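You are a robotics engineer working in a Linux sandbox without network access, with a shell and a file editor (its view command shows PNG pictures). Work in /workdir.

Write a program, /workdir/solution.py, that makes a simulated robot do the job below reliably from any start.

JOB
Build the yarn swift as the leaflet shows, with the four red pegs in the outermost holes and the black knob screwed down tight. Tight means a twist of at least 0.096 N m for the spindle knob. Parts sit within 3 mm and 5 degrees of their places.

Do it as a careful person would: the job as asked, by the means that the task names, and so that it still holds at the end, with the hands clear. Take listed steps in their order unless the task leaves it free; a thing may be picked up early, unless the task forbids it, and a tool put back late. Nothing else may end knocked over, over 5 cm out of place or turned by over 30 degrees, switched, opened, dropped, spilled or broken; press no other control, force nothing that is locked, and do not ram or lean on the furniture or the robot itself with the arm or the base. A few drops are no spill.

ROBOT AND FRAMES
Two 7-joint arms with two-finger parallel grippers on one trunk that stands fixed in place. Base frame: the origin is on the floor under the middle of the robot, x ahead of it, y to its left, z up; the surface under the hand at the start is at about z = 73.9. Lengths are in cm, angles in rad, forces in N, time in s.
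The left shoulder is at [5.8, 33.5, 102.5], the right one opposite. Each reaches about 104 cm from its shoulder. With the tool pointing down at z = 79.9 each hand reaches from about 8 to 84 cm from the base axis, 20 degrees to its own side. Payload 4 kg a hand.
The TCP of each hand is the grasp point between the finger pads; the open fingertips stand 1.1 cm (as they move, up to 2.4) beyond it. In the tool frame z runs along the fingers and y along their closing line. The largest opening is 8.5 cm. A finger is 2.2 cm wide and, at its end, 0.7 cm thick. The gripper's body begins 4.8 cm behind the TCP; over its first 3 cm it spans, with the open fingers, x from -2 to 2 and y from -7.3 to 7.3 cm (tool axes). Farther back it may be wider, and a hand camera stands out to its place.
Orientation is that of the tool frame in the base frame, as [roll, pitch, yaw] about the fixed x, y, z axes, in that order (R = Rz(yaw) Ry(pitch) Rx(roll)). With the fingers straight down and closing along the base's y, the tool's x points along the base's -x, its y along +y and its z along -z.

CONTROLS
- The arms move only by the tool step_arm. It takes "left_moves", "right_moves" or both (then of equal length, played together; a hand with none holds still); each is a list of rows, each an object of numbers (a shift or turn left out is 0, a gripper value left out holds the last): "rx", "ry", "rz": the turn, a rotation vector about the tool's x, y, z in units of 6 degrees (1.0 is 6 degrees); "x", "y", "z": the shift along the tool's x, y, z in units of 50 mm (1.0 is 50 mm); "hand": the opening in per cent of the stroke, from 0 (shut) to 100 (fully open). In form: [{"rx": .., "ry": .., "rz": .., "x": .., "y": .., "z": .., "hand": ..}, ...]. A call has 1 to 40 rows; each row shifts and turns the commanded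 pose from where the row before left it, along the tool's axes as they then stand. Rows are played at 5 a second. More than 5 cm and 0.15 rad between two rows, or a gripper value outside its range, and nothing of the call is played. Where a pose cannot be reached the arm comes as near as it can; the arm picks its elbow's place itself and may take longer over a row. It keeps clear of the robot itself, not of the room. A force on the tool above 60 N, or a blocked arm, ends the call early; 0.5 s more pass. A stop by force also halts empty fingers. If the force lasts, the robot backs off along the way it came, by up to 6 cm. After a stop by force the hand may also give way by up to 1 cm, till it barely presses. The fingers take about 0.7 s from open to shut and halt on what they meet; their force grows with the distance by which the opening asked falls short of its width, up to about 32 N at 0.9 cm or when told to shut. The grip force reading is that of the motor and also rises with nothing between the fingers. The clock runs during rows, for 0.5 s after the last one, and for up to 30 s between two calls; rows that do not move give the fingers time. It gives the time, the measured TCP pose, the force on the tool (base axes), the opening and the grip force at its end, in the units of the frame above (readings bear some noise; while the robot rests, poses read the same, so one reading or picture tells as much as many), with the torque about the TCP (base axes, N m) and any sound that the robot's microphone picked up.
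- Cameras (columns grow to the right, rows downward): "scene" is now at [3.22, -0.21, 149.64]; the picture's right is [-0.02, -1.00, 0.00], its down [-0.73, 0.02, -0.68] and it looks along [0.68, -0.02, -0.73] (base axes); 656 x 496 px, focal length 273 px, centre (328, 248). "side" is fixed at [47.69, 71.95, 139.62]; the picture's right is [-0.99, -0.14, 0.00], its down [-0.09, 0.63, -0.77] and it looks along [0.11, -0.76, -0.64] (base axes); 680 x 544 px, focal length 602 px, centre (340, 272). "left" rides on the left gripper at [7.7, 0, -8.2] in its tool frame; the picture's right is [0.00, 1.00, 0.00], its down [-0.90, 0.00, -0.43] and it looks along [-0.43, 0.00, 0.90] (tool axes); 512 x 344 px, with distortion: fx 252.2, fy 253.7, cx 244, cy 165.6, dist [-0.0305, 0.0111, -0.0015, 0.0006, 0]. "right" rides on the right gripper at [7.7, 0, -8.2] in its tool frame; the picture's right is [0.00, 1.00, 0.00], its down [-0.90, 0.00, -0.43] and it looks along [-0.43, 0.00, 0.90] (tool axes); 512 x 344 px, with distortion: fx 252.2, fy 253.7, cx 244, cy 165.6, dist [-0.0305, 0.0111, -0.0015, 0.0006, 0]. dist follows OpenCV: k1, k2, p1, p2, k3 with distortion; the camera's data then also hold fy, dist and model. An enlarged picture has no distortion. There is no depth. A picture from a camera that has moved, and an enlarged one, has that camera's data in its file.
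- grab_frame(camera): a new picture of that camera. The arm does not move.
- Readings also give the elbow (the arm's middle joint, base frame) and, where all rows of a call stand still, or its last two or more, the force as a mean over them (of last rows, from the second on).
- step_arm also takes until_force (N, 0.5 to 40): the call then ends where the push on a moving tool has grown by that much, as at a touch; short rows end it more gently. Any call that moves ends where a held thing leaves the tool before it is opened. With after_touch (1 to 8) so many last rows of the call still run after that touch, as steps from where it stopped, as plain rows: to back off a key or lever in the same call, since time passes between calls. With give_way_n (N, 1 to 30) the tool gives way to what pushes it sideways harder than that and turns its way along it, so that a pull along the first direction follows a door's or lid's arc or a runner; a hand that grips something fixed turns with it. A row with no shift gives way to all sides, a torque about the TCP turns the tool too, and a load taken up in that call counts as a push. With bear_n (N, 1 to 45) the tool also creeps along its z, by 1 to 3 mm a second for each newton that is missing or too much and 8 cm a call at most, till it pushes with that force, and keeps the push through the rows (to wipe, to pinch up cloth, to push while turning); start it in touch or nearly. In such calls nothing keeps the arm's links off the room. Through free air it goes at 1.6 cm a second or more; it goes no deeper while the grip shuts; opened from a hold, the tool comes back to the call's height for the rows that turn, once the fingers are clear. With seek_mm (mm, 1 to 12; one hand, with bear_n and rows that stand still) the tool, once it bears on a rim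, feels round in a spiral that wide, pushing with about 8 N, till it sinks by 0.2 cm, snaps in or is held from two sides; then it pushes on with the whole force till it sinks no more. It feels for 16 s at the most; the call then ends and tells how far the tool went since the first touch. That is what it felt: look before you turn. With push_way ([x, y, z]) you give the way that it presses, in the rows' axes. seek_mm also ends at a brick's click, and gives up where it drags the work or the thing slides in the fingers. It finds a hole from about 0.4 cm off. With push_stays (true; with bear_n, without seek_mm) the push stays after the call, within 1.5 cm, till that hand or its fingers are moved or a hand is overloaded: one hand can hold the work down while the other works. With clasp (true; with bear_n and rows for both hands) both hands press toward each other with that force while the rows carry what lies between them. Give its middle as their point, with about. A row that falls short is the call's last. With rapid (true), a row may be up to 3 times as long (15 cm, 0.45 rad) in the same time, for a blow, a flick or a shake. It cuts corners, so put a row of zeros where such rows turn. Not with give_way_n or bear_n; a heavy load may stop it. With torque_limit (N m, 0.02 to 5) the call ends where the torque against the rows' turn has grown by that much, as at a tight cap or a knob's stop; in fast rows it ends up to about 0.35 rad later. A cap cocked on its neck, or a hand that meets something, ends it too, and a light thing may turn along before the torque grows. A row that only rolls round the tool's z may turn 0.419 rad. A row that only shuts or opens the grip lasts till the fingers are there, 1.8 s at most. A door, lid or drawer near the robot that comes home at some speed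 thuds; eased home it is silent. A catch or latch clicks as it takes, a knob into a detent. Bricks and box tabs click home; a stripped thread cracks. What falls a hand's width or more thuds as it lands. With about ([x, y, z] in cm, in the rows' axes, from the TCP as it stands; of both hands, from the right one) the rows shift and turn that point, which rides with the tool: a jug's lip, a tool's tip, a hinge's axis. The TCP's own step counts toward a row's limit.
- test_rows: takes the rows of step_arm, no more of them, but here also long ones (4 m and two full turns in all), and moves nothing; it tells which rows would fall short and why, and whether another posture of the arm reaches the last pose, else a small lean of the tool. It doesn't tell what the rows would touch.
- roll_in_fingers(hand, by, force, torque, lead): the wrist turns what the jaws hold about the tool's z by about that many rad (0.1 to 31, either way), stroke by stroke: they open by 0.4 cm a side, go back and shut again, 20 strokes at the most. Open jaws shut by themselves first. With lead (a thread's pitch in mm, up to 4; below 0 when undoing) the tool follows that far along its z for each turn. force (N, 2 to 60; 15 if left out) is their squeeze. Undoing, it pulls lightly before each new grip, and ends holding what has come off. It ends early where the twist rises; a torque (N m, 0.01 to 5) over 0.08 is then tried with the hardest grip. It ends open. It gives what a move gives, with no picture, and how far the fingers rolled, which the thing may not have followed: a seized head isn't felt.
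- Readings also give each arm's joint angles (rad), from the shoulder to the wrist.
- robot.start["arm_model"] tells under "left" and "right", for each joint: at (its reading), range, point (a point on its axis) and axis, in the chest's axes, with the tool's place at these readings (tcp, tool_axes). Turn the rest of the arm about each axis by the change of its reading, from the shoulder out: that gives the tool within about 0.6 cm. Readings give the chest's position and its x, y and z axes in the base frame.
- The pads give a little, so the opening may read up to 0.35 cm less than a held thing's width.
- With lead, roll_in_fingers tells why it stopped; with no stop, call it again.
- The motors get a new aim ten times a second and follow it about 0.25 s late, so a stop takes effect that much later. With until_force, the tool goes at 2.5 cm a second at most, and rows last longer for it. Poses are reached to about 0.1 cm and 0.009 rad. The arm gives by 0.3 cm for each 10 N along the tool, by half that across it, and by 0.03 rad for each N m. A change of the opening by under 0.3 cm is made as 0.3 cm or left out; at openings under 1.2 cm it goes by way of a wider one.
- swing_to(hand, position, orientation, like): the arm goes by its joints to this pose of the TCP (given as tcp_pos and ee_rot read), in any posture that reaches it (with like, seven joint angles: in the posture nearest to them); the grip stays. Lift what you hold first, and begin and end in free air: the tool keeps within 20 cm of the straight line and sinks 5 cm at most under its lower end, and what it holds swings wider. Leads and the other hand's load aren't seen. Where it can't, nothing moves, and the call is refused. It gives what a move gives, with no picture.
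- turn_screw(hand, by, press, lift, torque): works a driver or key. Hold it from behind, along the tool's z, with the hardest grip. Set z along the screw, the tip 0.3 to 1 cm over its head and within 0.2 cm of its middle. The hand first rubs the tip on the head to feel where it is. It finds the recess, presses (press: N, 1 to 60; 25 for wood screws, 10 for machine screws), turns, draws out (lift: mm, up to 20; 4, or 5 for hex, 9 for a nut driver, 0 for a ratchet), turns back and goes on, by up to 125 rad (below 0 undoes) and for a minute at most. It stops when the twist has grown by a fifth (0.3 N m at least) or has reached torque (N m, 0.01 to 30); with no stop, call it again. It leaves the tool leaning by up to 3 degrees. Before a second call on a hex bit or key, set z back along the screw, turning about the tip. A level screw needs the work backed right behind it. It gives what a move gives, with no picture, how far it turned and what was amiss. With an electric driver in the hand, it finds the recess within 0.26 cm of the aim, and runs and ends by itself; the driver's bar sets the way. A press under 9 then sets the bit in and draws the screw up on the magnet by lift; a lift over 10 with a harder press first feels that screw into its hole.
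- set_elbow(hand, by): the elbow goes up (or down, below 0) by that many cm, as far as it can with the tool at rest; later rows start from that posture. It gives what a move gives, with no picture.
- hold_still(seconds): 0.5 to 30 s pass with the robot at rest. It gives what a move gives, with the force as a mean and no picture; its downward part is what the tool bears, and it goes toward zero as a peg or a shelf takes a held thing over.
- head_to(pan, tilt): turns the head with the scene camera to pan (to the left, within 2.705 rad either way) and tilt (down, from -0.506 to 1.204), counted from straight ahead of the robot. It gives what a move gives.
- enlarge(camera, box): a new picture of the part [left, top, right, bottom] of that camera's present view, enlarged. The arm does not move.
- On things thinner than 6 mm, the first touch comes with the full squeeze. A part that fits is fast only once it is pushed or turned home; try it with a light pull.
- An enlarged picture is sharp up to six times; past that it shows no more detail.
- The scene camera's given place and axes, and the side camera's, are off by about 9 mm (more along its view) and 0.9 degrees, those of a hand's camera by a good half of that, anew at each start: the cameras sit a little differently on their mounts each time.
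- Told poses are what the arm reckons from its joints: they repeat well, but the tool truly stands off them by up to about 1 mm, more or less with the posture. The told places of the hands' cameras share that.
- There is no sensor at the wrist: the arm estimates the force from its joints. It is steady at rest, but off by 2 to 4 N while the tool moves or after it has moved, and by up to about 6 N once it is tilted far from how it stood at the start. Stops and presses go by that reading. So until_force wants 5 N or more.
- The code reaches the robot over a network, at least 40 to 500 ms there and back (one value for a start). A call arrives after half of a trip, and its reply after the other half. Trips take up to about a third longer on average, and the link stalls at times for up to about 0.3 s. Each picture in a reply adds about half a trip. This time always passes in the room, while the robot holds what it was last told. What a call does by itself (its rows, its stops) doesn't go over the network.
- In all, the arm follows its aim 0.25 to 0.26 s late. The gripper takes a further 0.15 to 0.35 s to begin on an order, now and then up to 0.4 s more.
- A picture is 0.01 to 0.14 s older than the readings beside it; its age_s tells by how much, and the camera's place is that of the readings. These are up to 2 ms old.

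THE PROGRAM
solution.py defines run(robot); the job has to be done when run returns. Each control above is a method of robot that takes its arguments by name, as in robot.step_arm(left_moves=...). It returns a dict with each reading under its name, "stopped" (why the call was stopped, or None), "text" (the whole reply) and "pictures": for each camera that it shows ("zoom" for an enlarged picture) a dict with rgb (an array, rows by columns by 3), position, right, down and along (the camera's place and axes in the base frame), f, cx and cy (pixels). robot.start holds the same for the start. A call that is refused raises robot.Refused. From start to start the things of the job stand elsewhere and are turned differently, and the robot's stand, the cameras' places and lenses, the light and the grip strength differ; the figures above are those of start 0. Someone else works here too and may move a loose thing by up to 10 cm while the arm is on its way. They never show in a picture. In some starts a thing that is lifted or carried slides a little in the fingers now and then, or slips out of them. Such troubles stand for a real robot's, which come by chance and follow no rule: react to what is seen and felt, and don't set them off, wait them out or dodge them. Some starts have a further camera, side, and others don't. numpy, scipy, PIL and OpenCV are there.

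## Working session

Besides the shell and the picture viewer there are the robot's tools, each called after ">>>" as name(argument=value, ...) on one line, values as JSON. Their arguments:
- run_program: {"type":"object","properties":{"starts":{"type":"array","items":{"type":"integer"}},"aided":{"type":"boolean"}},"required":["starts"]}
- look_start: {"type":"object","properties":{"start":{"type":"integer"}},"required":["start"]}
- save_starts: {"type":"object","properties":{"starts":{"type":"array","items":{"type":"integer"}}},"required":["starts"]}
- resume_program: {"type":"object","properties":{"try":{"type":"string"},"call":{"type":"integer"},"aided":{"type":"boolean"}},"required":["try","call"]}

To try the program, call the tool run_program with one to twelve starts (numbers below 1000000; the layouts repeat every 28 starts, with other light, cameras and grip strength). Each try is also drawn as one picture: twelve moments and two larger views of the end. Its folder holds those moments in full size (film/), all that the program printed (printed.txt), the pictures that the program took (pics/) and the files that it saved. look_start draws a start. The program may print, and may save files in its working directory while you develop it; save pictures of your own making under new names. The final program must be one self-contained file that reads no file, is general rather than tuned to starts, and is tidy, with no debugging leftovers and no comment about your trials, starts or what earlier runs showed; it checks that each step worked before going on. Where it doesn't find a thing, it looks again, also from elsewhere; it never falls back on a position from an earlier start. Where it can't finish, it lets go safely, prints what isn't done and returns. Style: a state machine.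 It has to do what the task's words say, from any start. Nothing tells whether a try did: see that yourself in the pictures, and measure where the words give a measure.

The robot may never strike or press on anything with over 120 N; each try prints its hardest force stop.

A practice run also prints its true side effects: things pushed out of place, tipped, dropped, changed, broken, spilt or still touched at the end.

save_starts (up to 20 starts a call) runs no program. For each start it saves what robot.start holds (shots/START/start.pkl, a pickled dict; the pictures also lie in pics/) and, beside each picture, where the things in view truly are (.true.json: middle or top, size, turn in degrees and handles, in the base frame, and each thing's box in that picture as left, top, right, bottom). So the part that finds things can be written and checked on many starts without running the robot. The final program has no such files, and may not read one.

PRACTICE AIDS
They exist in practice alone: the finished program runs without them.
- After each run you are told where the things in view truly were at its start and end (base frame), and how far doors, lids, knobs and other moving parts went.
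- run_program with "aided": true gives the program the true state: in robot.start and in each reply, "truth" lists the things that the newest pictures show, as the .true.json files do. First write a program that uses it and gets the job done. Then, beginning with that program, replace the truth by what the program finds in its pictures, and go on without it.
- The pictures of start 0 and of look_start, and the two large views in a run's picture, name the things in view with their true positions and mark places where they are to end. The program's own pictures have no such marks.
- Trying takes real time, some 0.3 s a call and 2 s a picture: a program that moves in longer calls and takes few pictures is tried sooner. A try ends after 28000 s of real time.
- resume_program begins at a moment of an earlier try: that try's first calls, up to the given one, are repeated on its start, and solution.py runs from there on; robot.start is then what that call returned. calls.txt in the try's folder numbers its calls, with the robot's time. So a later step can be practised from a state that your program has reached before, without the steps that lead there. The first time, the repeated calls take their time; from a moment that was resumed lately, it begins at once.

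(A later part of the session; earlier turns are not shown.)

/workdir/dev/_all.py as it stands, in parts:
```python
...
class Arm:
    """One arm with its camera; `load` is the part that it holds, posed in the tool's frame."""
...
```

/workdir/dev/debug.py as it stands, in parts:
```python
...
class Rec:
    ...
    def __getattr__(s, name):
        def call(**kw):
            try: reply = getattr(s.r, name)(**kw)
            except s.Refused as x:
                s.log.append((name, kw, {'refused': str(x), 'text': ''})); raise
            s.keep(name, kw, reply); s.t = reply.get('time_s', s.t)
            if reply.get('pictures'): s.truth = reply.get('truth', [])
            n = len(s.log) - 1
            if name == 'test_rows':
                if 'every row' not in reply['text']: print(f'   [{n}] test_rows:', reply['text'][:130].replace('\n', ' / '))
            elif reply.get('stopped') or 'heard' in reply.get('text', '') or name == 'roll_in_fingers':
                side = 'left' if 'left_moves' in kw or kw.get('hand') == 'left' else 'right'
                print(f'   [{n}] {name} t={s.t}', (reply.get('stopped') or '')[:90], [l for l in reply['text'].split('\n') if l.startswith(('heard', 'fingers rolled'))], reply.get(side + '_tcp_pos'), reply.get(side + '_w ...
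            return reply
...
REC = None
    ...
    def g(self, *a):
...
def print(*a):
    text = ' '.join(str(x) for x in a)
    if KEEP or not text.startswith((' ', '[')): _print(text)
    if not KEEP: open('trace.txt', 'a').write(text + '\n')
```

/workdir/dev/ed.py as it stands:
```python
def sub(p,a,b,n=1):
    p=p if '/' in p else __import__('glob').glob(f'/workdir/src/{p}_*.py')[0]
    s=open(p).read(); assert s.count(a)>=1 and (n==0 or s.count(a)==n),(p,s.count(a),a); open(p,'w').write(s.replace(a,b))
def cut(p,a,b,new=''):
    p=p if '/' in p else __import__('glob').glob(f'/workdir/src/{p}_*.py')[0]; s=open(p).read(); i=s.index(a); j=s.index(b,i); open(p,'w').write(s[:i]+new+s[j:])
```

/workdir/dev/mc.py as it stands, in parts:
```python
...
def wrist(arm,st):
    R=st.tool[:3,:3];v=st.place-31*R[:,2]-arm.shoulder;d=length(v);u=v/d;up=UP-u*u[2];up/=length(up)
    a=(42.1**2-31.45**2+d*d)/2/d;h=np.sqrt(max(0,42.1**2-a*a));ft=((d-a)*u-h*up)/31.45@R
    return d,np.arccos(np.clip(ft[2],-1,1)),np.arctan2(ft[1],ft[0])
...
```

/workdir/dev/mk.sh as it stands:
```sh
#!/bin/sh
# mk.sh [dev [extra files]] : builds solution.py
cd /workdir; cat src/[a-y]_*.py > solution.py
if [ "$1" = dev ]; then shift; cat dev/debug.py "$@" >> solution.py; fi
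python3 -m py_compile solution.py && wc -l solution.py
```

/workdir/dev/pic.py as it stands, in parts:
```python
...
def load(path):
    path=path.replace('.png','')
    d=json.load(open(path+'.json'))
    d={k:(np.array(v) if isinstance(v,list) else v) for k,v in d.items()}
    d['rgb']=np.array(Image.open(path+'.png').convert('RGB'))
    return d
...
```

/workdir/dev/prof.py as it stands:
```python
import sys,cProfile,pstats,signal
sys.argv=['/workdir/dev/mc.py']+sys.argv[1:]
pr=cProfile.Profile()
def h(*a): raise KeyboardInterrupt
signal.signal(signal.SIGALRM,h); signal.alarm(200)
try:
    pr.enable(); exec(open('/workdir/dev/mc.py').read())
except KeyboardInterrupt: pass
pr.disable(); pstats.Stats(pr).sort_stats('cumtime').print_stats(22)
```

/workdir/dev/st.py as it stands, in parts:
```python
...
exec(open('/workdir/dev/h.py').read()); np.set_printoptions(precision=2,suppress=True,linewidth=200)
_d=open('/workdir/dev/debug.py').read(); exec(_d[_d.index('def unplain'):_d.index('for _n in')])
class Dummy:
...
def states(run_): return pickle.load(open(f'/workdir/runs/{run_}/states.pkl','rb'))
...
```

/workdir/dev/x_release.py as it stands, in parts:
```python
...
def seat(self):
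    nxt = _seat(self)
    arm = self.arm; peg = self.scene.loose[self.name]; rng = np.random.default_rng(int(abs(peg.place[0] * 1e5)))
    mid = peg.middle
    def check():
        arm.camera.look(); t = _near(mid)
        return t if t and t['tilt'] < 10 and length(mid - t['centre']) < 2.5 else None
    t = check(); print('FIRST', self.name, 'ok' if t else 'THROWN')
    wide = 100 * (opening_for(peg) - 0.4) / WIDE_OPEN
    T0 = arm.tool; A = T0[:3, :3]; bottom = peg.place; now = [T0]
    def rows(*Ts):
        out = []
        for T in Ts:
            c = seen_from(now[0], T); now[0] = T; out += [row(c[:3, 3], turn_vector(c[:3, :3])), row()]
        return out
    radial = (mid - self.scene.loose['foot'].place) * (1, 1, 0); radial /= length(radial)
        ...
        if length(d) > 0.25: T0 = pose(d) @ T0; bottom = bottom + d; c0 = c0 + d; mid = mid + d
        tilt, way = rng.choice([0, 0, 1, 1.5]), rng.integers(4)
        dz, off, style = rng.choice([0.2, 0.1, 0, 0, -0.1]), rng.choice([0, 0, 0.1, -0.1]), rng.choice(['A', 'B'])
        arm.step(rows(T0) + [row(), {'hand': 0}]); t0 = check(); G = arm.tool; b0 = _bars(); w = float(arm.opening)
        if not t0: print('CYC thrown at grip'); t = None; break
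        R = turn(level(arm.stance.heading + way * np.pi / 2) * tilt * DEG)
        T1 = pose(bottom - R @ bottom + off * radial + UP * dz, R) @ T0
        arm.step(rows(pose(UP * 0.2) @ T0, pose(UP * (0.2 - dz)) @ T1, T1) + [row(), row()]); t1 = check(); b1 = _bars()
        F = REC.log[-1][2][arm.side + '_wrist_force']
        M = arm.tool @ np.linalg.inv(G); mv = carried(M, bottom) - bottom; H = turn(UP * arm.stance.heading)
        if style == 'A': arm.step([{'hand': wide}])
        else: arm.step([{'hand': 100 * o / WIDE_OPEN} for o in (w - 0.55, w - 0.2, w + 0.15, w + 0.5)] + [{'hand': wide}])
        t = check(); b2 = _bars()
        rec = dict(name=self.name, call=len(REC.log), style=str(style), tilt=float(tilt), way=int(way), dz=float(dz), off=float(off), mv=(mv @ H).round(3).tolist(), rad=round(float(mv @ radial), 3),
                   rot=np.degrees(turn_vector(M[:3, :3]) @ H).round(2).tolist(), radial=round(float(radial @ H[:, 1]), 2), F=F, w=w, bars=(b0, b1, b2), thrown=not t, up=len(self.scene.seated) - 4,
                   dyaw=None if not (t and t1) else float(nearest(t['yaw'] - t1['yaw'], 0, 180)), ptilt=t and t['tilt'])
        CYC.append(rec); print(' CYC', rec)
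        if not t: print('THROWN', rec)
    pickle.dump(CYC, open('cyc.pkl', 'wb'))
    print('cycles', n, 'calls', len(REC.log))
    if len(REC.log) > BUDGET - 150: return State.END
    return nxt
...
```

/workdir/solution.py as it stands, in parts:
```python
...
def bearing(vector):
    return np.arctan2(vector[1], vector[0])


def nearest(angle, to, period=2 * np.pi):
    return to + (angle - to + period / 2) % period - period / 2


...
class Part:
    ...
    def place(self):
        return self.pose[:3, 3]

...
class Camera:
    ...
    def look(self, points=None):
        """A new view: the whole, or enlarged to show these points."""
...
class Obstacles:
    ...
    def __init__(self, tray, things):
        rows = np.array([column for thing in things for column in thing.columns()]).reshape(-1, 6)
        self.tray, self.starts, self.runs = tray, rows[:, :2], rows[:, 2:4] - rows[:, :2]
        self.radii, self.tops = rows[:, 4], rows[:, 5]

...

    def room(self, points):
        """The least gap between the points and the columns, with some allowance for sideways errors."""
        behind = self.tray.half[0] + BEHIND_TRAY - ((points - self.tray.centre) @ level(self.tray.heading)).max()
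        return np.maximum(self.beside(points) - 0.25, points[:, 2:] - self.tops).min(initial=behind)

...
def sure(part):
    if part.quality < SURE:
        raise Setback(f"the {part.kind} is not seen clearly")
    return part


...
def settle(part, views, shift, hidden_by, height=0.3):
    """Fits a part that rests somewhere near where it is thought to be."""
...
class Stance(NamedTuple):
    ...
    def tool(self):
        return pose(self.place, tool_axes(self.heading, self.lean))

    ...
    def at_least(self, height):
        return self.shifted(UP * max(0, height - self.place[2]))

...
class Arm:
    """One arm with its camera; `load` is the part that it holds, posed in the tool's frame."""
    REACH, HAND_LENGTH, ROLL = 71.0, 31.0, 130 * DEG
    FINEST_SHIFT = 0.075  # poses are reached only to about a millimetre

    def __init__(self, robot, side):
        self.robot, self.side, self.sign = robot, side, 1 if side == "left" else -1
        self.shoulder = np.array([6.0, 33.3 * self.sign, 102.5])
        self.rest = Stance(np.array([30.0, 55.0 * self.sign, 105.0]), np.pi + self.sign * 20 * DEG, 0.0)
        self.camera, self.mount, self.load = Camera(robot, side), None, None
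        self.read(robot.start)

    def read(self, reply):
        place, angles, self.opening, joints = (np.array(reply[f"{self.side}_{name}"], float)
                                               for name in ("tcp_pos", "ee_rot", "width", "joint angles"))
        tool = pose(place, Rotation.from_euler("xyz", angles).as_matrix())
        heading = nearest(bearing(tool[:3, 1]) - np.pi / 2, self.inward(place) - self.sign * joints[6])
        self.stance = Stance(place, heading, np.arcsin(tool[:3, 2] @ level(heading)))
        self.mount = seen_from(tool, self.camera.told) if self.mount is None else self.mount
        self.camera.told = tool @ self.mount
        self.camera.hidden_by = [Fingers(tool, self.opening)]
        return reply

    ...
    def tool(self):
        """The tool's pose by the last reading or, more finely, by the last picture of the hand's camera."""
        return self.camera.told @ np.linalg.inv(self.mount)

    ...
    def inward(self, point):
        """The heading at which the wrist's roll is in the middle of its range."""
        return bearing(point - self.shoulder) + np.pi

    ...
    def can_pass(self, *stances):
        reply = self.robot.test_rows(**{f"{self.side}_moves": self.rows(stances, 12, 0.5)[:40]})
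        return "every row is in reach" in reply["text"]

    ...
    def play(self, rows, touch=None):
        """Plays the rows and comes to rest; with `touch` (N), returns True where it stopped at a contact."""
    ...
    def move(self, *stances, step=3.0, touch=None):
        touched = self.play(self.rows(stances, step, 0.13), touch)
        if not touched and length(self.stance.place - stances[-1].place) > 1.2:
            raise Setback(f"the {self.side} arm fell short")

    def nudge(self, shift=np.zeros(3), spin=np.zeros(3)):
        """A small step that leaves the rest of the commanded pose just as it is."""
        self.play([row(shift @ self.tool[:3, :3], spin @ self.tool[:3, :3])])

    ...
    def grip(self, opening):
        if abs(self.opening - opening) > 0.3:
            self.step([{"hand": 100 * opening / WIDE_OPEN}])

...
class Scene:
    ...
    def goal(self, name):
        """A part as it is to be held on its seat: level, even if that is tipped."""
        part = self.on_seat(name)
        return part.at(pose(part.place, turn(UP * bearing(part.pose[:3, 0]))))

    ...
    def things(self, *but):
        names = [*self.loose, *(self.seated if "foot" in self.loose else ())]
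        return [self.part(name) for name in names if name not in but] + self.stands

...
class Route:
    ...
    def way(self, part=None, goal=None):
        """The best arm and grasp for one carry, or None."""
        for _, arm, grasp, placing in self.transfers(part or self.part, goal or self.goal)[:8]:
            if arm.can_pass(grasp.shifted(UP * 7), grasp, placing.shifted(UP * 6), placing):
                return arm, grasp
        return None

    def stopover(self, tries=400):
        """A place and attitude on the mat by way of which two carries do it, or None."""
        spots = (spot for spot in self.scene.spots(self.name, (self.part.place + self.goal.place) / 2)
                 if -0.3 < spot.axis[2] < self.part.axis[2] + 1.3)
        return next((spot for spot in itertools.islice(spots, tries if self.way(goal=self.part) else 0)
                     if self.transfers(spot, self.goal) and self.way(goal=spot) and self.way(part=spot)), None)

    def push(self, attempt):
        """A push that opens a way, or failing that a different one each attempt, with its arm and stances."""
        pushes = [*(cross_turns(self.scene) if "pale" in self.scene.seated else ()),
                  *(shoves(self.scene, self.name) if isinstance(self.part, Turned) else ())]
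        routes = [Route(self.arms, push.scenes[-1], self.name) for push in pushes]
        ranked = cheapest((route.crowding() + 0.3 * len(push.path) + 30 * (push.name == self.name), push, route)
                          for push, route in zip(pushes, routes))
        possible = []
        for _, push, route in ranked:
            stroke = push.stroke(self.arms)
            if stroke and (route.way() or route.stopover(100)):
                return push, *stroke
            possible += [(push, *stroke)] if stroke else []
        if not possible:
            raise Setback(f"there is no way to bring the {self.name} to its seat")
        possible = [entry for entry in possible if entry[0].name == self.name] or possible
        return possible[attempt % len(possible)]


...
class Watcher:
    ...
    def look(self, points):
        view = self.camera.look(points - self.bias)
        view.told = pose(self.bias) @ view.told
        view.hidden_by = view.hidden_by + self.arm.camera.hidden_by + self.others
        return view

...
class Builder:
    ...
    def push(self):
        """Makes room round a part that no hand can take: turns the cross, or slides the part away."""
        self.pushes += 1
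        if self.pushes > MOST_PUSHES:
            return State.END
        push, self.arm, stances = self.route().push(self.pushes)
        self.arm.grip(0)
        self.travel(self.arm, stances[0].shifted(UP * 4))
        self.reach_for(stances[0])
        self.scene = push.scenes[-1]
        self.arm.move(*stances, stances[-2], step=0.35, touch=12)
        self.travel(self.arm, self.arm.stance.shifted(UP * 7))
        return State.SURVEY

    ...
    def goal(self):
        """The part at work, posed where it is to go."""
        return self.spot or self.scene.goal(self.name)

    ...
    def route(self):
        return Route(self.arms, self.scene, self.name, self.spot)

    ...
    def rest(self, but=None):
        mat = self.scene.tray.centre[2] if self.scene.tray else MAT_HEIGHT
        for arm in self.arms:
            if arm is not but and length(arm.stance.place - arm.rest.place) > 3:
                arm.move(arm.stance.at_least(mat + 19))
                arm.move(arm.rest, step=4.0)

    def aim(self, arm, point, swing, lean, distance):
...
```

```bash
cd /workdir && python3 - <<'E'
import pickle,numpy as np,glob
for n in list(range(20))+list(range(28,48)):
    s=pickle.load(open(f'shots/{n}/start.pkl','rb'))
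    a,b=s['left_joint angles'],s['right_joint angles']
    if a[5]<0 or b[5]<0 or n<3: print(n,a,b,s['left_tcp_pos'],s['right_tcp_pos'])
for r in sorted(glob.glob('runs/02[34]*')):
    last=None; out=[]; mx=np.zeros((2,7)); mn=np.zeros((2,7))+9
    for k,f in enumerate(sorted(glob.glob(r+'/log*.pkl'))):
        for i,(n,kw,q) in enumerate(pickle.load(open(f,'rb'))):
            if 'left_joint angles' in q:
                J=np.array([q['left_joint angles'],q['right_joint angles']]); sg=tuple(np.sign(J[:,5]).astype(int).tolist())
                mx=np.maximum(mx,abs(J))
                if sg!=last: out.append((k*150+i,sg)); last=sg
    print(r,out,mx.round(1).tolist())
E
```

```text
0 [-0.295, 0.494, -0.911, 1.365, 0.386, 1.468, 2.546] [-0.019, 0.326, -0.653, 1.485, 0.199, 1.395, 2.499] [49.97, 21.37, 105.82] [43.57, -14.81, 106.16]
1 [-0.616, 0.415, 0.155, 1.426, -0.065, 1.306, -2.367] [-0.368, 0.44, -0.906, 1.386, 0.342, 1.48, 2.62] [41.72, 64.04, 101.72] [48.81, -23.82, 107.19]
2 [-0.36, 0.412, 0.435, 1.33, -0.171, 1.436, -2.356] [-0.583, 0.538, -1.218, 1.494, 0.504, 1.461, 2.496] [44.27, 61.15, 105.71] [47.65, -26.07, 104.83]
runs/023_start0 [(0, (1, 1))] [[1.4, 1.3, 1.1, 2.0, 0.8, 1.5, 2.9], [1.8, 1.1, 1.2, 2.0, 1.0, 1.7, 2.5]]
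runs/023_start12 [(0, (1, 1)), (13, (-1, 1)), (16, (1, 1)), (853, (-1, 1))] [[1.8, 1.2, 1.8, 2.4, 2.5, 1.6, 2.8], [0.8, 1.1, 0.9, 1.9, 1.1, 1.6, 2.3]]
runs/023_start13 [(0, (1, 1))] [[1.0, 1.3, 1.3, 2.0, 0.7, 1.4, 2.9], [1.2, 1.2, 0.9, 1.8, 1.0, 1.6, 2.5]]
runs/023_start17 [(0, (1, 1))] [[0.9, 1.2, 1.4, 2.1, 0.9, 1.5, 2.9], [0.8, 1.2, 1.1, 2.0, 1.2, 1.6, 2.4]]
runs/023_start7 [(0, (1, 1))] [[1.2, 1.2, 1.3, 2.0, 0.9, 1.5, 2.3], [1.4, 1.2, 1.3, 2.0, 0.8, 1.6, 2.8]]
runs/023_start9 [(0, (1, 1)), (13, (-1, 1)), (16, (1, 1)), (33, (1, -1)), (36, (1, 1))] [[1.3, 1.2, 0.9, 2.4, 0.7, 1.4, 2.5], [0.5, 0.9, 0.8, 2.1, 0.4, 1.5, 2.4]]
runs/024_start1 [(0, (1, 1)), (13, (-1, 1))] [[1.1, 1.0, 1.7, 2.4, 2.8, 1.6, 2.7], [1.2, 1.2, 1.0, 2.0, 0.7, 1.6, 2.6]]
runs/024_start10 [(0, (1, 1)), (13, (-1, 1)), (16, (1, 1)), (33, (1, -1)), (36, (1, 1))] [[1.9, 1.2, 1.7, 2.4, 1.2, 1.6, 3.0], [0.9, 1.2, 1.0, 2.4, 1.0, 1.6, 2.5]]
runs/024_start11 [(0, (1, 1)), (13, (-1, 1))] [[1.4, 1.4, 2.2, 2.4, 2.9, 2.0, 3.1], [1.0, 1.2, 0.9, 2.1, 0.8, 1.5, 2.8]]
runs/024_start15 [(0, (1, 1))] [[0.7, 1.2, 0.6, 2.1, 0.8, 1.5, 2.8], [1.2, 1.2, 1.1, 2.0, 1.2, 1.4, 2.3]]
runs/024_start16 [(0, (1, 1)), (30, (1, -1)), (33, (1, 1))] [[0.7, 1.1, 0.7, 2.4, 0.8, 1.5, 2.8], [0.9, 1.2, 1.4, 2.2, 1.3, 1.7, 2.2]]
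runs/024_start18 [(0, (1, 1)), (30, (1, -1)), (33, (1, 1)), (374, (-1, 1)), (377, (1, 1))] [[0.9, 1.2, 0.7, 2.1, 0.9, 1.5, 2.8], [0.6, 1.2, 0.7, 2.0, 0.9, 1.4, 2.4]]
runs/024_start19 [(0, (1, 1))] [[0.7, 1.2, 0.8, 2.1, 0.8, 1.5, 2.9], [1.4, 1.1, 1.1, 2.1, 1.2, 1.6, 2.4]]
runs/024_start2 [(0, (1, 1))] [[1.0, 1.1, 1.8, 2.3, 0.8, 1.4, 2.8], [1.4, 1.1, 1.2, 2.0, 0.8, 1.5, 2.5]]
runs/024_start4 [(0, (1, 1))] [[0.9, 1.0, 1.0, 2.1, 0.8, 1.4, 2.9], [1.3, 1.1, 1.7, 2.3, 0.8, 1.4, 2.5]]
runs/024_start5 [(0, (1, 1))] [[1.9, 1.0, 1.4, 2.1, 1.1, 1.5, 2.9], [0.8, 1.1, 1.1, 2.1, 0.9, 1.6, 2.5]]
runs/024_start6 [(0, (1, 1))] [[1.1, 1.2, 1.7, 2.4, 0.9, 1.4, 2.9], [0.8, 1.1, 0.8, 1.8, 0.9, 1.7, 2.3]]
runs/024_start8 [(0, (1, 1)), (13, (-1, 1))] [[1.4, 1.2, 2.3, 2.4, 2.9, 2.0, 3.1], [0.8, 1.2, 0.9, 2.1, 0.7, 1.7, 2.4]]
```

```bash
cd /workdir && python3 - <<'E'
exec(open('dev/ed.py').read())
sub('f','''        heading = nearest(bearing(tool[:3, 1]) - np.pi / 2, self.inward(place) - self.sign * joints[6])
''','''        flipped = abs(joints[4]) > np.pi / 2
        self.twisted = flipped or abs(joints[2]) > 2
        heading = nearest(bearing(tool[:3, 1]) - np.pi / 2, self.inward(place) - self.sign * joints[6] * (not flipped))
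''')
sub('f','''    FINEST_SHIFT''','''    EASY_JOINTS = [-0.7, 0.2, 0.0, 1.7, 0.0, 1.2, 0.0]
    FINEST_SHIFT''')
sub('f','''    def nudge(self''','''    def retire(self, height):
        """Goes up and to rest; there it swings back joints that got twisted on a way past the straight wrist."""
        self.move(self.stance.at_least(height))
        direct = self.can_pass(self.rest)
        self.play(self.rows([self.rest if direct else self.stance._replace(place=self.rest.place)], 4.0, 0.13))
        if self.twisted or not direct:
            angles = Rotation.from_matrix(self.rest.tool[:3, :3]).as_euler("xyz")
            self.read(self.robot.swing_to(hand=self.side, position=self.rest.place.tolist(),
                                          orientation=angles.tolist(), like=self.EASY_JOINTS))

    def nudge(self''')
sub('k','''                arm.move(arm.stance.at_least(mat + 19))
                arm.move(arm.rest, step=4.0)
''','''                arm.retire(mat + 19)
''')
sub('k','''        arm.grip(0)
        closing =''','''        if isinstance(part, Bar):  # a grip would not tell that an arm was moved along its length
            sure(settle(part, [arm.camera.look()], 0.2, self.scene.things(self.name)))
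        arm.grip(0)
        closing =''')
cut('e','''        self.tray, self.starts, self.runs =''','''    def room(''','''        self.starts, ends = rows[:, :2] @ (1, 1j), rows[:, 2:4] @ (1, 1j)
        self.tray, self.runs, self.radii, self.tops = tray, ends - self.starts + 1e-6, rows[:, 4], rows[:, 5]

    def beside(self, points):
        """How far each point lies outside each column, seen from above."""
        offsets = points[:, None, :2] @ (1, 1j) - self.starts
        return abs(offsets - np.clip((offsets * self.runs ** -1).real, 0, 1) * self.runs) - self.radii

''')
sub('i','''            if stroke and (route.way() or route.stopover(100)):''','''            if stroke and (route.way() or len(possible) < 8 and route.stopover(40)):''')
p='/workdir/dev/x_release.py'
sub(p,"    arm = self.arm; peg =","    if not self.name.startswith('peg'): return nxt\n    arm = self.arm; peg =")
sub(p,"REC.log[-1][2][arm.side","REC.log[-2][2][arm.side")
sub('/workdir/dev/debug.py',"or name == 'roll_in_fingers':","or name in ('roll_in_fingers', 'swing_to'):")
E
dev/mk.sh dev dev/x_release.py
cat > dev/t2.py <<'E'
# dry run of the experiment's cycle with a fake robot
import sys,pickle,numpy as np,types,os
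os.chdir('/tmp'); g={}; exec(open('/workdir/solution.py').read(),g)
L=[e for k in range(4) for e in pickle.load(open(f'/workdir/runs/024_start2/log0{k}.pkl','rb'))]
st=[e for e in L if e[0]=='step_arm'][-1][2]; pic=dict([e for e in L if e[0]=='enlarge'][-1][2]); z=pic['pictures']['zoom']; pic['pictures']={'zoom':{**z,'rgb':g['cv2'].imdecode(z['png'],1)}}
class R:
    Refused=KeyError; start=pickle.load(open('/workdir/shots/2/start.pkl','rb'))
    def step_arm(s,**k):
        for r in list(k.values())[0]: assert all(type(v) in (float,int,np.float64) for v in r.values()),r
        return st
    def enlarge(s,**k): return pic
    def test_rows(s,**k): return {'text':'no'}
    def swing_to(s,**k): print(k); return st
g['REC']=g['Rec'](R()); B=g['Builder'](g['REC']); S=pickle.load(open('/workdir/runs/024_start2/states.pkl','rb'))[-1]
d=g['unplain'](S[2]); B.scene,B.name,B.arm=d['scene'],d['name'],B.arms[d['arm']]; B.arm.read(st); B.scene.loose[B.name]=B.goal()
g['_seat']=lambda s:1; g['BUDGET']=20
print(B.seat()); print(g['CYC'][0]); B.arm.retire(0)
E
python3 dev/t2.py; (python3 dev/prof.py knob 6:7 v > dev/prof.txt 2>&1 &)
```

```text
2021 solution.py
FIRST peg 2 ok
cycles 3 calls 20
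State.END
{'name': 'peg 2', 'call': 8, 'style': 'A', 'tilt': 0.0, 'way': 3, 'dz': 0.2, 'off': 0.0, 'mv': [0.0, -0.0, 0.0], 'rad': -0.0, 'rot': [-0.0, 0.0, 0.0], 'radial': -0.76, 'F': [2.1, -1.1, 0.6], 'w': 1.67, 'bars': ([(-171.0, 0), (-81.0, 0)], [(-171.0, 0), (-81.0, 0)], [(-171.0, 0), (-81.0, 0)]), 'thrown': False, 'up': 0, 'dyaw': 0.0, 'ptilt': 0}
{'hand': 'left', 'position': [30.0, 55.0, 105.0], 'orientation': [3.141592653589793, 2.220446049250313e-16, 0.34906585039886573], 'like': [-0.7, 0.2, 0.0, 1.7, 0.0, 1.2, 0.0]}
```

```bash
cd /workdir && python3 - <<'E'
exec(open('dev/ed.py').read())
p='/workdir/dev/x_release.py'
sub(p,"        if not t: print('THROWN', rec)\n","")
sub(p,"t = check(); print('FIRST', self.name, 'ok' if t else 'THROWN')","t = check()")
sub(p,"print('cycles', n, 'calls', len(REC.log))","print(self.name, n, 'ok' if t else 'THROWN')")
E
dev/mk.sh dev dev/x_release.py && python3 dev/t2.py | head -2
```

```text
2020 solution.py
peg 2 3 ok
State.END
```

>>> run_program(starts=[1,8,11,30,32,33,34,38,43,44,46,47], aided=true)

```text
start 1: the program ran to its end; ended at 2099 s after 1439 calls; force stops 0; side effects: none; picture: runs/025_start1/film.png
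truly, at the start (base frame, cm): swift foot middle [67.3, -11.6, 78.8], turned -98.0 degrees; bearing collar middle [64.5, -33.8, 76.0], turned -43.0 degrees; pale swift arm middle [53.0, 9.9, 76.1], turned 81.0 degrees; dark swift arm middle [52.9, -28.6, 76.1], turned -98.0 degrees; red swift peg middle [69.8, 23.1, 79.8], turned -98.0 degrees; red swift peg middle [75.6, 22.3, 79.8], turned -98.0 degrees; red swift peg middle [69.1, 17.3, 79.8], turned -98.0 degrees; red swift peg middle [74.8, 16.6, 79.8], turned -98.0 degrees; spindle knob middle [59.8, -44.3, 76.7], turned -79.0 degrees; green project tray middle [61.4, -10.8, 75.7], turned -98.0 degrees
truly, at the end (base frame, cm): swift foot middle [61.8, 2.7, 78.8], turned -97.0 degrees; bearing collar middle [61.8, 2.7, 78.3], turned 37.0 degrees; pale swift arm middle [61.9, 2.6, 80.0], turned -163.0 degrees; dark swift arm middle [61.9, 2.6, 79.9], turned -73.0 degrees; red swift peg middle [89.9, 6.4, 75.5], turned -124.0 degrees; red swift peg middle [83.2, 0.3, 75.6], turned 61.0 degrees; red swift peg middle [91.2, 29.5, 75.6], turned 102.0 degrees; red swift peg middle [84.8, 7.0, 76.2], turned 118.0 degrees; spindle knob middle [61.8, 2.7, 82.4], turned -127.0 degrees
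calibrate: it found no way there; nothing moved
seat: the collar sticks on the spindle
seat: the collar sticks on the spindle
seat: the collar sticks on the spindle
seat: the collar sticks on the spindle
peg 2 16 THROWN
verify: the peg 2 is not seated
peg 2 1 THROWN
verify: the peg 2 is not seated
peg 2 27 THROWN
verify: the peg 2 is not seated
peg 2 14 THROWN
Not done: seating the peg 1, seating the peg 2, seating the peg 3, seating the peg 4

start 8: the program ran to its end; ended at 1694 s after 1409 calls; force stops 0; side effects: none; picture: runs/025_start8/film.png
truly, at the start (base frame, cm): swift foot middle [61.1, -3.0, 78.4], turned -90.0 degrees; bearing collar middle [64.6, -30.4, 75.7], turned 114.0 degrees; pale swift arm middle [43.6, 15.1, 75.8], turned -90.0 degrees; dark swift arm middle [49.2, -21.0, 75.8], turned -90.0 degrees; red swift peg middle [59.0, 30.3, 79.4], turned -90.0 degrees; red swift peg middle [64.5, 30.3, 79.4], turned -90.0 degrees; red swift peg middle [58.9, 24.8, 79.4], turned -90.0 degrees; red swift peg middle [64.5, 24.7, 79.4], turned -90.0 degrees; spindle knob middle [60.3, -35.8, 76.4], turned 81.0 degrees; green project tray middle [55.1, -3.0, 75.4], turned -90.0 degrees
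truly, at the end (base frame, cm): swift foot middle [61.1, -3.1, 78.4], turned -104.0 degrees; bearing collar middle [61.1, -3.1, 78.0], turned 132.0 degrees; pale swift arm middle [61.1, -3.1, 79.5], turned -11.0 degrees; dark swift arm middle [61.1, -3.1, 79.5], turned -101.0 degrees; red swift peg middle [80.9, -30.2, 75.3], turned 93.0 degrees; red swift peg middle [39.1, -6.2, 76.1], turned -101.0 degrees; red swift peg middle [74.3, 5.0, 75.3], turned -65.0 degrees; red swift peg middle [75.8, 1.9, 75.3], turned -54.0 degrees; spindle knob middle [61.1, -3.1, 81.9], turned -43.0 degrees
calibrate: it found no way there; nothing moved
calibrate: it found no way there; nothing moved
calibrate: it found no way there; nothing moved
peg 1 29 THROWN
verify: the pale is not seen clearly
peg 1 0 THROWN
verify: the peg 1 is not seated
peg 1 5 THROWN
verify: the pale is not seen clearly
peg 1 45 ok
peg 2 6 THROWN
Not done: seating the peg 2, seating the peg 3, seating the peg 4

start 11: the program ran to its end; ended at 1880 s after 1267 calls; force stops 0; side effects: none; picture: runs/025_start11/film.png
truly, at the start (base frame, cm): swift foot middle [63.3, -0.1, 77.3], turned -87.0 degrees; bearing collar middle [63.9, -23.8, 74.6], turned -167.0 degrees; pale swift arm middle [44.5, 17.1, 74.7], turned -87.0 degrees; dark swift arm middle [52.6, -19.0, 74.7], turned -87.0 degrees; red swift peg middle [59.0, 33.5, 78.2], turned -87.0 degrees; red swift peg middle [64.6, 33.8, 78.2], turned -87.0 degrees; red swift peg middle [59.4, 27.9, 78.2], turned -87.0 degrees; red swift peg middle [65.0, 28.2, 78.2], turned -87.0 degrees; spindle knob middle [69.3, -38.4, 75.2], turned -3.0 degrees; green project tray middle [57.3, -0.4, 74.2], turned -87.0 degrees
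truly, at the end (base frame, cm): swift foot middle [65.4, -1.9, 77.4], turned -87.0 degrees; bearing collar middle [65.4, -1.8, 76.9], turned -159.0 degrees; pale swift arm middle [65.4, -1.9, 78.5], turned -46.0 degrees; dark swift arm middle [65.4, -1.9, 78.5], turned -136.0 degrees; red swift peg middle [84.7, -7.3, 74.1], turned -141.0 degrees; red swift peg middle [75.4, -18.6, 74.7], turned 90.0 degrees; red swift peg middle [87.3, 4.2, 74.1], turned 55.0 degrees; red swift peg middle [65.0, 28.2, 78.2], turned -87.0 degrees; spindle knob middle [65.3, -1.9, 80.9], turned 56.0 degrees
calibrate: it found no way there; nothing moved
calibrate: it found no way there; nothing moved
calibrate: it found no way there; nothing moved
calibrate: it found no way there; nothing moved
calibrate: it found no way there; nothing moved
calibrate: it found no way there; nothing moved
calibrate: it found no way there; nothing moved
calibrate: it found no way there; nothing moved
calibrate: it found no way there; nothing moved
calibrate: it found no way there; nothing moved
peg 1 19 THROWN
verify: the peg 1 is not seated
peg 1 10 THROWN
verify: the peg 1 is not seated
survey: not found: peg 3
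survey: not found: peg 3
peg 1 10 THROWN
verify: the peg 1 is not seated
survey: not found: peg 3
Not done: seating the peg 1, seating the peg 2, seating the peg 3, seating the peg 4

start 30: the program ran to its end; ended at 1782 s after 1422 calls; force stops 0; side effects: wj peg3 on the floor; picture: runs/025_start30/film.png
truly, at the start (base frame, cm): swift foot middle [65.1, -15.0, 78.9], turned -95.0 degrees; bearing collar middle [63.6, -41.2, 76.1], turned -52.0 degrees; pale swift arm middle [48.2, 0.0, 76.2], turned -95.0 degrees; dark swift arm middle [51.4, -32.8, 76.2], turned -95.0 degrees; red swift peg middle [66.3, 20.1, 79.9], turned -95.0 degrees; red swift peg middle [72.2, 19.6, 79.9], turned -95.0 degrees; red swift peg middle [65.8, 14.3, 79.9], turned -95.0 degrees; red swift peg middle [71.6, 13.8, 79.9], turned -95.0 degrees; spindle knob middle [59.1, -50.0, 76.8], turned 87.0 degrees; green project tray middle [59.2, -14.4, 75.8], turned -95.0 degrees
truly, at the end (base frame, cm): swift foot middle [59.3, 0.6, 78.9], turned -95.0 degrees; bearing collar middle [59.2, 0.6, 78.4], turned -4.0 degrees; pale swift arm middle [59.2, 0.6, 80.1], turned -158.0 degrees; dark swift arm middle [59.2, 0.6, 80.1], turned -70.0 degrees; red swift peg middle [84.9, -14.1, 75.6], turned -86.0 degrees; red swift peg middle [76.1, 8.3, 84.6], turned -44.0 degrees; red swift peg middle [28.1, -4.2, 1.6], turned 171.0 degrees; red swift peg middle [71.6, 13.8, 79.9], turned -95.0 degrees; spindle knob middle [59.3, 0.6, 82.6], turned -89.0 degrees
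calibrate: the left camera's views of the pale arm do not agree
seat: the collar sticks on the spindle
seat: the collar sticks on the spindle
seat: the pale sticks on the spindle
peg 2 45 ok
peg 1 26 THROWN
verify: the peg 1 is not seated
peg 2 7 ok
Not done: seating the peg 1, seating the peg 2, seating the peg 3, seating the peg 4

start 32: the program ran to its end; ended at 2333 s after 1421 calls; force stops 0; side effects: none; picture: runs/025_start32/film.png
truly, at the start (base frame, cm): swift foot middle [62.0, -11.8, 78.2], turned -93.0 degrees; bearing collar middle [58.3, -34.3, 75.5], turned 38.0 degrees; pale swift arm middle [45.4, 7.6, 75.6], turned -93.0 degrees; dark swift arm middle [49.1, -29.3, 75.6], turned -93.0 degrees; red swift peg middle [61.8, 22.1, 79.1], turned -93.0 degrees; red swift peg middle [67.4, 21.8, 79.1], turned -93.0 degrees; red swift peg middle [61.5, 16.5, 79.1], turned -93.0 degrees; red swift peg middle [67.1, 16.2, 79.1], turned -93.0 degrees; spindle knob middle [53.4, -46.6, 76.1], turned -179.0 degrees; green project tray middle [56.0, -11.4, 75.1], turned -93.0 degrees
truly, at the end (base frame, cm): swift foot middle [55.5, 0.7, 78.2], turned -95.0 degrees; bearing collar middle [55.5, 0.7, 77.7], turned 76.0 degrees; pale swift arm middle [55.4, 0.6, 79.3], turned -69.0 degrees; dark swift arm middle [55.4, 0.6, 79.3], turned -161.0 degrees; red swift peg middle [60.2, 26.5, 75.8], turned 135.0 degrees; red swift peg middle [67.9, -6.0, 75.6], turned 47.0 degrees; red swift peg middle [54.2, -19.7, 75.6], turned -58.0 degrees; red swift peg middle [53.2, 18.9, 78.0], turned -165.0 degrees; spindle knob middle [55.5, 0.7, 81.7], turned -165.0 degrees
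peg 1 2 THROWN
verify: the peg 1 is not seated
peg 2 34 THROWN
verify: the pale is not seen clearly
fetch: the peg 2 is not where it was
peg 1 45 ok
peg 2 18 THROWN
Not done: seating the peg 2, seating the peg 3, seating the peg 4

start 33: the program ran to its end; ended at 1668 s after 1374 calls; force stops 0; side effects: none; picture: runs/025_start33/film.png
truly, at the start (base frame, cm): swift foot middle [64.7, -5.7, 78.3], turned -96.0 degrees; bearing collar middle [55.9, -27.9, 75.4], turned 155.0 degrees; pale swift arm middle [48.6, 15.4, 75.5], turned -96.0 degrees; dark swift arm middle [50.5, -23.4, 75.5], turned -96.0 degrees; red swift peg middle [66.5, 29.7, 79.3], turned -96.0 degrees; red swift peg middle [72.4, 29.1, 79.3], turned -96.0 degrees; red swift peg middle [65.8, 23.9, 79.3], turned -96.0 degrees; red swift peg middle [71.7, 23.2, 79.3], turned -96.0 degrees; spindle knob middle [57.6, -42.3, 76.1], turned 30.0 degrees; green project tray middle [58.7, -5.0, 75.1], turned -96.0 degrees
truly, at the end (base frame, cm): swift foot middle [58.8, 7.1, 78.3], turned -106.0 degrees; bearing collar middle [58.8, 7.1, 77.8], turned 173.0 degrees; pale swift arm middle [58.8, 7.1, 79.5], turned -98.0 degrees; dark swift arm middle [58.8, 7.1, 79.4], turned 170.0 degrees; red swift peg middle [52.7, -18.4, 75.6], turned -94.0 degrees; red swift peg middle [72.4, 29.1, 79.3], turned -96.0 degrees; red swift peg middle [62.2, 28.8, 76.2], turned -22.0 degrees; red swift peg middle [71.7, 23.2, 79.3], turned -96.0 degrees; spindle knob middle [58.8, 7.1, 82.0], turned -52.0 degrees
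line_up: the collar is not in the hand
peg 1 45 ok
peg 2 1 THROWN
verify: the pale is not seen clearly
survey: not found: foot
survey: not found: foot
survey: not found: foot
survey: not found: foot
survey: not found: foot
survey: not found: foot
survey: not found: foot
survey: not found: foot
survey: not found: foot
survey: not found: foot
survey: not found: foot
survey: not found: foot
survey: not found: foot
survey: not found: foot
Not done: seating the peg 2, seating the peg 3, seating the peg 4

start 34: the program ran to its end; ended at 2455 s after 1510 calls; force stops 0; side effects: none; picture: runs/025_start34/film.png
truly, at the start (base frame, cm): swift foot middle [60.5, 17.3, 77.7], turned -87.0 degrees; bearing collar middle [64.7, -6.7, 74.9], turned 17.0 degrees; pale swift arm middle [41.4, 35.1, 75.0], turned -87.0 degrees; dark swift arm middle [49.6, -2.1, 75.0], turned -87.0 degrees; red swift peg middle [56.4, 51.9, 78.6], turned -87.0 degrees; red swift peg middle [62.2, 52.2, 78.6], turned -87.0 degrees; red swift peg middle [56.7, 46.1, 78.6], turned -87.0 degrees; red swift peg middle [62.5, 46.4, 78.6], turned -87.0 degrees; spindle knob middle [65.3, -12.8, 75.6], turned -110.0 degrees; green project tray middle [54.5, 17.0, 74.5], turned -87.0 degrees
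truly, at the end (base frame, cm): swift foot middle [60.6, 17.3, 77.7], turned -96.0 degrees; bearing collar middle [60.5, 17.3, 77.2], turned 6.0 degrees; pale swift arm middle [60.5, 17.3, 78.8], turned -52.0 degrees; dark swift arm middle [60.5, 17.2, 78.8], turned 40.0 degrees; red swift peg middle [71.7, 12.8, 74.4], turned -179.0 degrees; red swift peg middle [76.6, -4.8, 74.4], turned -98.0 degrees; red swift peg middle [76.8, 5.6, 74.4], turned 128.0 degrees; red swift peg middle [73.7, 0.9, 74.9], turned -125.0 degrees; spindle knob middle [60.6, 17.3, 81.3], turned 172.0 degrees
peg 1 19 THROWN
verify: the peg 1 is not seated
peg 1 35 THROWN
verify: the peg 1 is not seated
peg 1 26 THROWN
verify: the peg 1 is not seated
peg 1 14 THROWN
verify: the peg 1 is not seated
line_up: the pale is not seen clearly
peg 1 7 THROWN
Not done: seating the peg 1, seating the peg 2, seating the peg 3, seating the peg 4

start 38: the program ran to its end; ended at 1749 s after 1273 calls; force stops 0; side effects: wj peg4 on the floor; picture: runs/025_start38/film.png
truly, at the start (base frame, cm): swift foot middle [70.5, -3.6, 78.0], turned -94.0 degrees; bearing collar middle [66.3, -39.3, 75.3], turned -164.0 degrees; pale swift arm middle [54.3, 15.9, 75.4], turned -94.0 degrees; dark swift arm middle [57.4, -20.8, 75.4], turned -94.0 degrees; red swift peg middle [70.8, 30.0, 78.9], turned -94.0 degrees; red swift peg middle [76.4, 29.6, 78.9], turned -94.0 degrees; red swift peg middle [70.4, 24.4, 78.9], turned -94.0 degrees; red swift peg middle [75.9, 24.0, 78.9], turned -94.0 degrees; spindle knob middle [72.4, -34.9, 75.9], turned 28.0 degrees; green project tray middle [64.5, -3.1, 75.0], turned -94.0 degrees
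truly, at the end (base frame, cm): swift foot middle [64.4, 8.8, 78.0], turned -88.0 degrees; bearing collar middle [64.3, 8.9, 77.5], turned -137.0 degrees; pale swift arm middle [64.3, 8.8, 79.1], turned -54.0 degrees; dark swift arm middle [64.3, 8.8, 79.1], turned -143.0 degrees; red swift peg middle [73.6, -14.1, 75.4], turned -129.0 degrees; red swift peg middle [57.4, 25.7, 77.8], turned -53.0 degrees; red swift peg middle [54.4, 20.0, 75.4], turned 32.0 degrees; red swift peg middle [65.5, 38.7, 0.9], turned -137.0 degrees; spindle knob middle [64.4, 8.8, 81.5], turned 82.0 degrees
line_up: the collar is not in the hand
peg 1 8 THROWN
verify: the peg 1 is not seated
peg 2 1 THROWN
verify: the peg 2 is not seated
survey: not found: peg 2
peg 2 13 THROWN
verify: the pale is not seen clearly
survey: not found: peg 4
peg 2 17 THROWN
verify: the peg 2 is not seated
fetch: no hand can take the peg 2 where it is to go
survey: the left arm fell short
survey: the left arm fell short
survey: the left arm fell short
fetch: the peg 2 is not where it was
survey: the left arm fell short
survey: the left arm fell short
survey: the left arm fell short
survey: not found: peg 3
Not done: seating the peg 1, seating the peg 2, seating the peg 3, seating the peg 4

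start 43: the program ran to its end; ended at 992 s after 824 calls; force stops 0; side effects: none; picture: runs/025_start43/film.png
truly, at the start (base frame, cm): swift foot middle [70.6, 18.6, 78.0], turned -77.0 degrees; bearing collar middle [80.9, -9.3, 75.3], turned -178.0 degrees; pale swift arm middle [49.1, 32.7, 75.4], turned -77.0 degrees; dark swift arm middle [63.1, -2.1, 75.4], turned -77.0 degrees; red swift peg middle [60.9, 51.4, 79.0], turned -77.0 degrees; red swift peg middle [66.5, 52.7, 79.0], turned -77.0 degrees; red swift peg middle [62.2, 45.8, 79.0], turned -77.0 degrees; red swift peg middle [67.7, 47.1, 79.0], turned -77.0 degrees; spindle knob middle [72.5, -17.4, 76.0], turned 130.0 degrees; green project tray middle [64.7, 17.2, 75.0], turned -77.0 degrees
truly, at the end (base frame, cm): swift foot middle [70.5, 18.6, 78.0], turned -85.0 degrees; bearing collar middle [70.5, 18.6, 77.6], turned -123.0 degrees; pale swift arm middle [70.5, 18.7, 79.2], turned -37.0 degrees; dark swift arm middle [70.5, 18.7, 79.1], turned 51.0 degrees; red swift peg middle [91.0, 9.3, 74.8], turned -132.0 degrees; red swift peg middle [75.4, 1.1, 76.1], turned -42.0 degrees; red swift peg middle [74.9, 4.6, 75.4], turned 72.0 degrees; red swift peg middle [100.5, 4.8, 74.8], turned -102.0 degrees; spindle knob middle [70.5, 18.6, 81.6], turned -18.0 degrees
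peg 1 7 THROWN
verify: the peg 1 is not seated
peg 1 2 THROWN
verify: the peg 1 is not seated
peg 1 1 THROWN
verify: the peg 1 is not seated
peg 1 1 THROWN
verify: the peg 1 is not seated
Not done: seating the peg 1, seating the peg 2, seating the peg 3, seating the peg 4

start 44: the program ran to its end; ended at 2327 s after 1465 calls; force stops 0; side effects: none; picture: runs/025_start44/film.png
truly, at the start (base frame, cm): swift foot middle [63.0, 18.8, 78.3], turned -75.0 degrees; bearing collar middle [66.8, -16.5, 75.5], turned 149.0 degrees; pale swift arm middle [40.2, 32.8, 75.6], turned -75.0 degrees; dark swift arm middle [56.2, -3.0, 75.6], turned -75.0 degrees; red swift peg middle [51.8, 52.9, 79.4], turned -75.0 degrees; red swift peg middle [57.6, 54.4, 79.4], turned -75.0 degrees; red swift peg middle [53.3, 47.1, 79.4], turned -75.0 degrees; red swift peg middle [59.1, 48.7, 79.4], turned -75.0 degrees; spindle knob middle [71.6, -3.2, 76.2], turned 150.0 degrees; green project tray middle [57.2, 17.3, 75.1], turned -75.0 degrees
truly, at the end (base frame, cm): swift foot middle [62.7, 19.1, 78.3], turned -88.0 degrees; bearing collar middle [62.7, 19.1, 77.9], turned -178.0 degrees; pale swift arm middle [62.8, 19.1, 79.5], turned -54.0 degrees; dark swift arm middle [62.8, 19.1, 79.5], turned 36.0 degrees; red swift peg middle [83.7, -11.0, 75.0], turned -145.0 degrees; red swift peg middle [67.6, -6.2, 75.6], turned 60.0 degrees; red swift peg middle [56.3, 44.2, 75.6], turned 107.0 degrees; red swift peg middle [63.7, 40.8, 75.6], turned -122.0 degrees; spindle knob middle [62.7, 19.1, 82.1], turned -165.0 degrees
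peg 1 22 THROWN
verify: the peg 1 is not seated
peg 2 3 THROWN
verify: the peg 2 is not seated
peg 1 45 ok
peg 2 22 THROWN
verify: the peg 2 is not seated
peg 1 12 THROWN
Not done: seating the peg 1, seating the peg 2, seating the peg 3, seating the peg 4

start 46: the program ran to its end; ended at 1453 s after 1180 calls; force stops 0; side effects: none; picture: runs/025_start46/film.png
truly, at the start (base frame, cm): swift foot middle [70.7, 16.8, 77.3], turned -78.0 degrees; bearing collar middle [77.2, -4.8, 74.6], turned -54.0 degrees; pale swift arm middle [49.1, 31.2, 74.7], turned -78.0 degrees; dark swift arm middle [63.0, -4.0, 74.7], turned -78.0 degrees; red swift peg middle [61.2, 50.0, 78.3], turned -78.0 degrees; red swift peg middle [66.8, 51.2, 78.3], turned -78.0 degrees; red swift peg middle [62.4, 44.4, 78.3], turned -78.0 degrees; red swift peg middle [68.0, 45.6, 78.3], turned -78.0 degrees; spindle knob middle [80.7, -11.5, 75.2], turned -160.0 degrees; green project tray middle [64.8, 15.5, 74.2], turned -78.0 degrees
truly, at the end (base frame, cm): swift foot middle [70.6, 17.0, 77.3], turned -86.0 degrees; bearing collar middle [70.5, 17.0, 76.9], turned -60.0 degrees; pale swift arm middle [70.5, 17.0, 78.5], turned -38.0 degrees; dark swift arm middle [70.5, 17.0, 78.5], turned 53.0 degrees; red swift peg middle [94.8, 12.2, 74.1], turned -157.0 degrees; red swift peg middle [97.0, -0.3, 74.1], turned -108.0 degrees; red swift peg middle [57.3, 35.5, 74.7], turned -125.0 degrees; red swift peg middle [81.1, 8.9, 80.2], turned -125.0 degrees; spindle knob middle [70.6, 17.0, 80.9], turned -135.0 degrees
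seat: the pale sticks on the spindle
peg 1 1 ok
verify: the pale is not seen clearly
peg 1 1 THROWN
verify: the peg 1 is not seated
peg 1 6 THROWN
verify: the peg 1 is not seated
peg 1 37 THROWN
line_up: the pale is not seen clearly
Not done: seating the peg 1, seating the peg 2, seating the peg 3, seating the peg 4

start 47: the program ran to its end; ended at 1707 s after 1509 calls; force stops 0; side effects: none; picture: runs/025_start47/film.png
truly, at the start (base frame, cm): swift foot middle [71.6, 10.6, 79.0], turned -81.0 degrees; bearing collar middle [80.5, -22.4, 76.1], turned -111.0 degrees; pale swift arm middle [50.5, 26.6, 76.2], turned -81.0 degrees; dark swift arm middle [62.8, -10.2, 76.2], turned -81.0 degrees; red swift peg middle [63.9, 45.2, 80.0], turned -81.0 degrees; red swift peg middle [69.8, 46.1, 80.0], turned -81.0 degrees; red swift peg middle [64.9, 39.4, 80.0], turned -81.0 degrees; red swift peg middle [70.7, 40.3, 80.0], turned -81.0 degrees; spindle knob middle [58.3, -14.4, 76.8], turned 78.0 degrees; green project tray middle [65.7, 9.7, 75.8], turned -81.0 degrees
truly, at the end (base frame, cm): swift foot middle [62.9, 21.4, 79.0], turned -90.0 degrees; bearing collar middle [63.0, 21.3, 78.5], turned -71.0 degrees; pale swift arm middle [62.9, 21.4, 80.2], turned -130.0 degrees; dark swift arm middle [62.9, 21.4, 80.1], turned -39.0 degrees; red swift peg middle [75.6, 36.5, 84.2], turned -80.0 degrees; red swift peg middle [102.1, -6.2, 75.7], turned 136.0 degrees; red swift peg middle [126.0, 103.4, 77.7], turned -159.0 degrees; red swift peg middle [68.1, 28.7, 76.3], turned 73.0 degrees; spindle knob middle [62.9, 21.4, 82.7], turned 56.0 degrees
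peg 1 22 THROWN
verify: the peg 1 is not seated
peg 1 30 ok
verify: the peg 1 is not seated
line_up: the pale is not seen clearly
survey: not found: peg 3
peg 2 3 THROWN
verify: the pale is not seen clearly
fetch: no hand can take the peg 2 where it is to go
CYC thrown at grip
peg 2 3 THROWN
verify: the peg 2 is not seated
peg 2 1 ok
Not done: seating the peg 1, seating the peg 2, seating the peg 3, seating the peg 4
```

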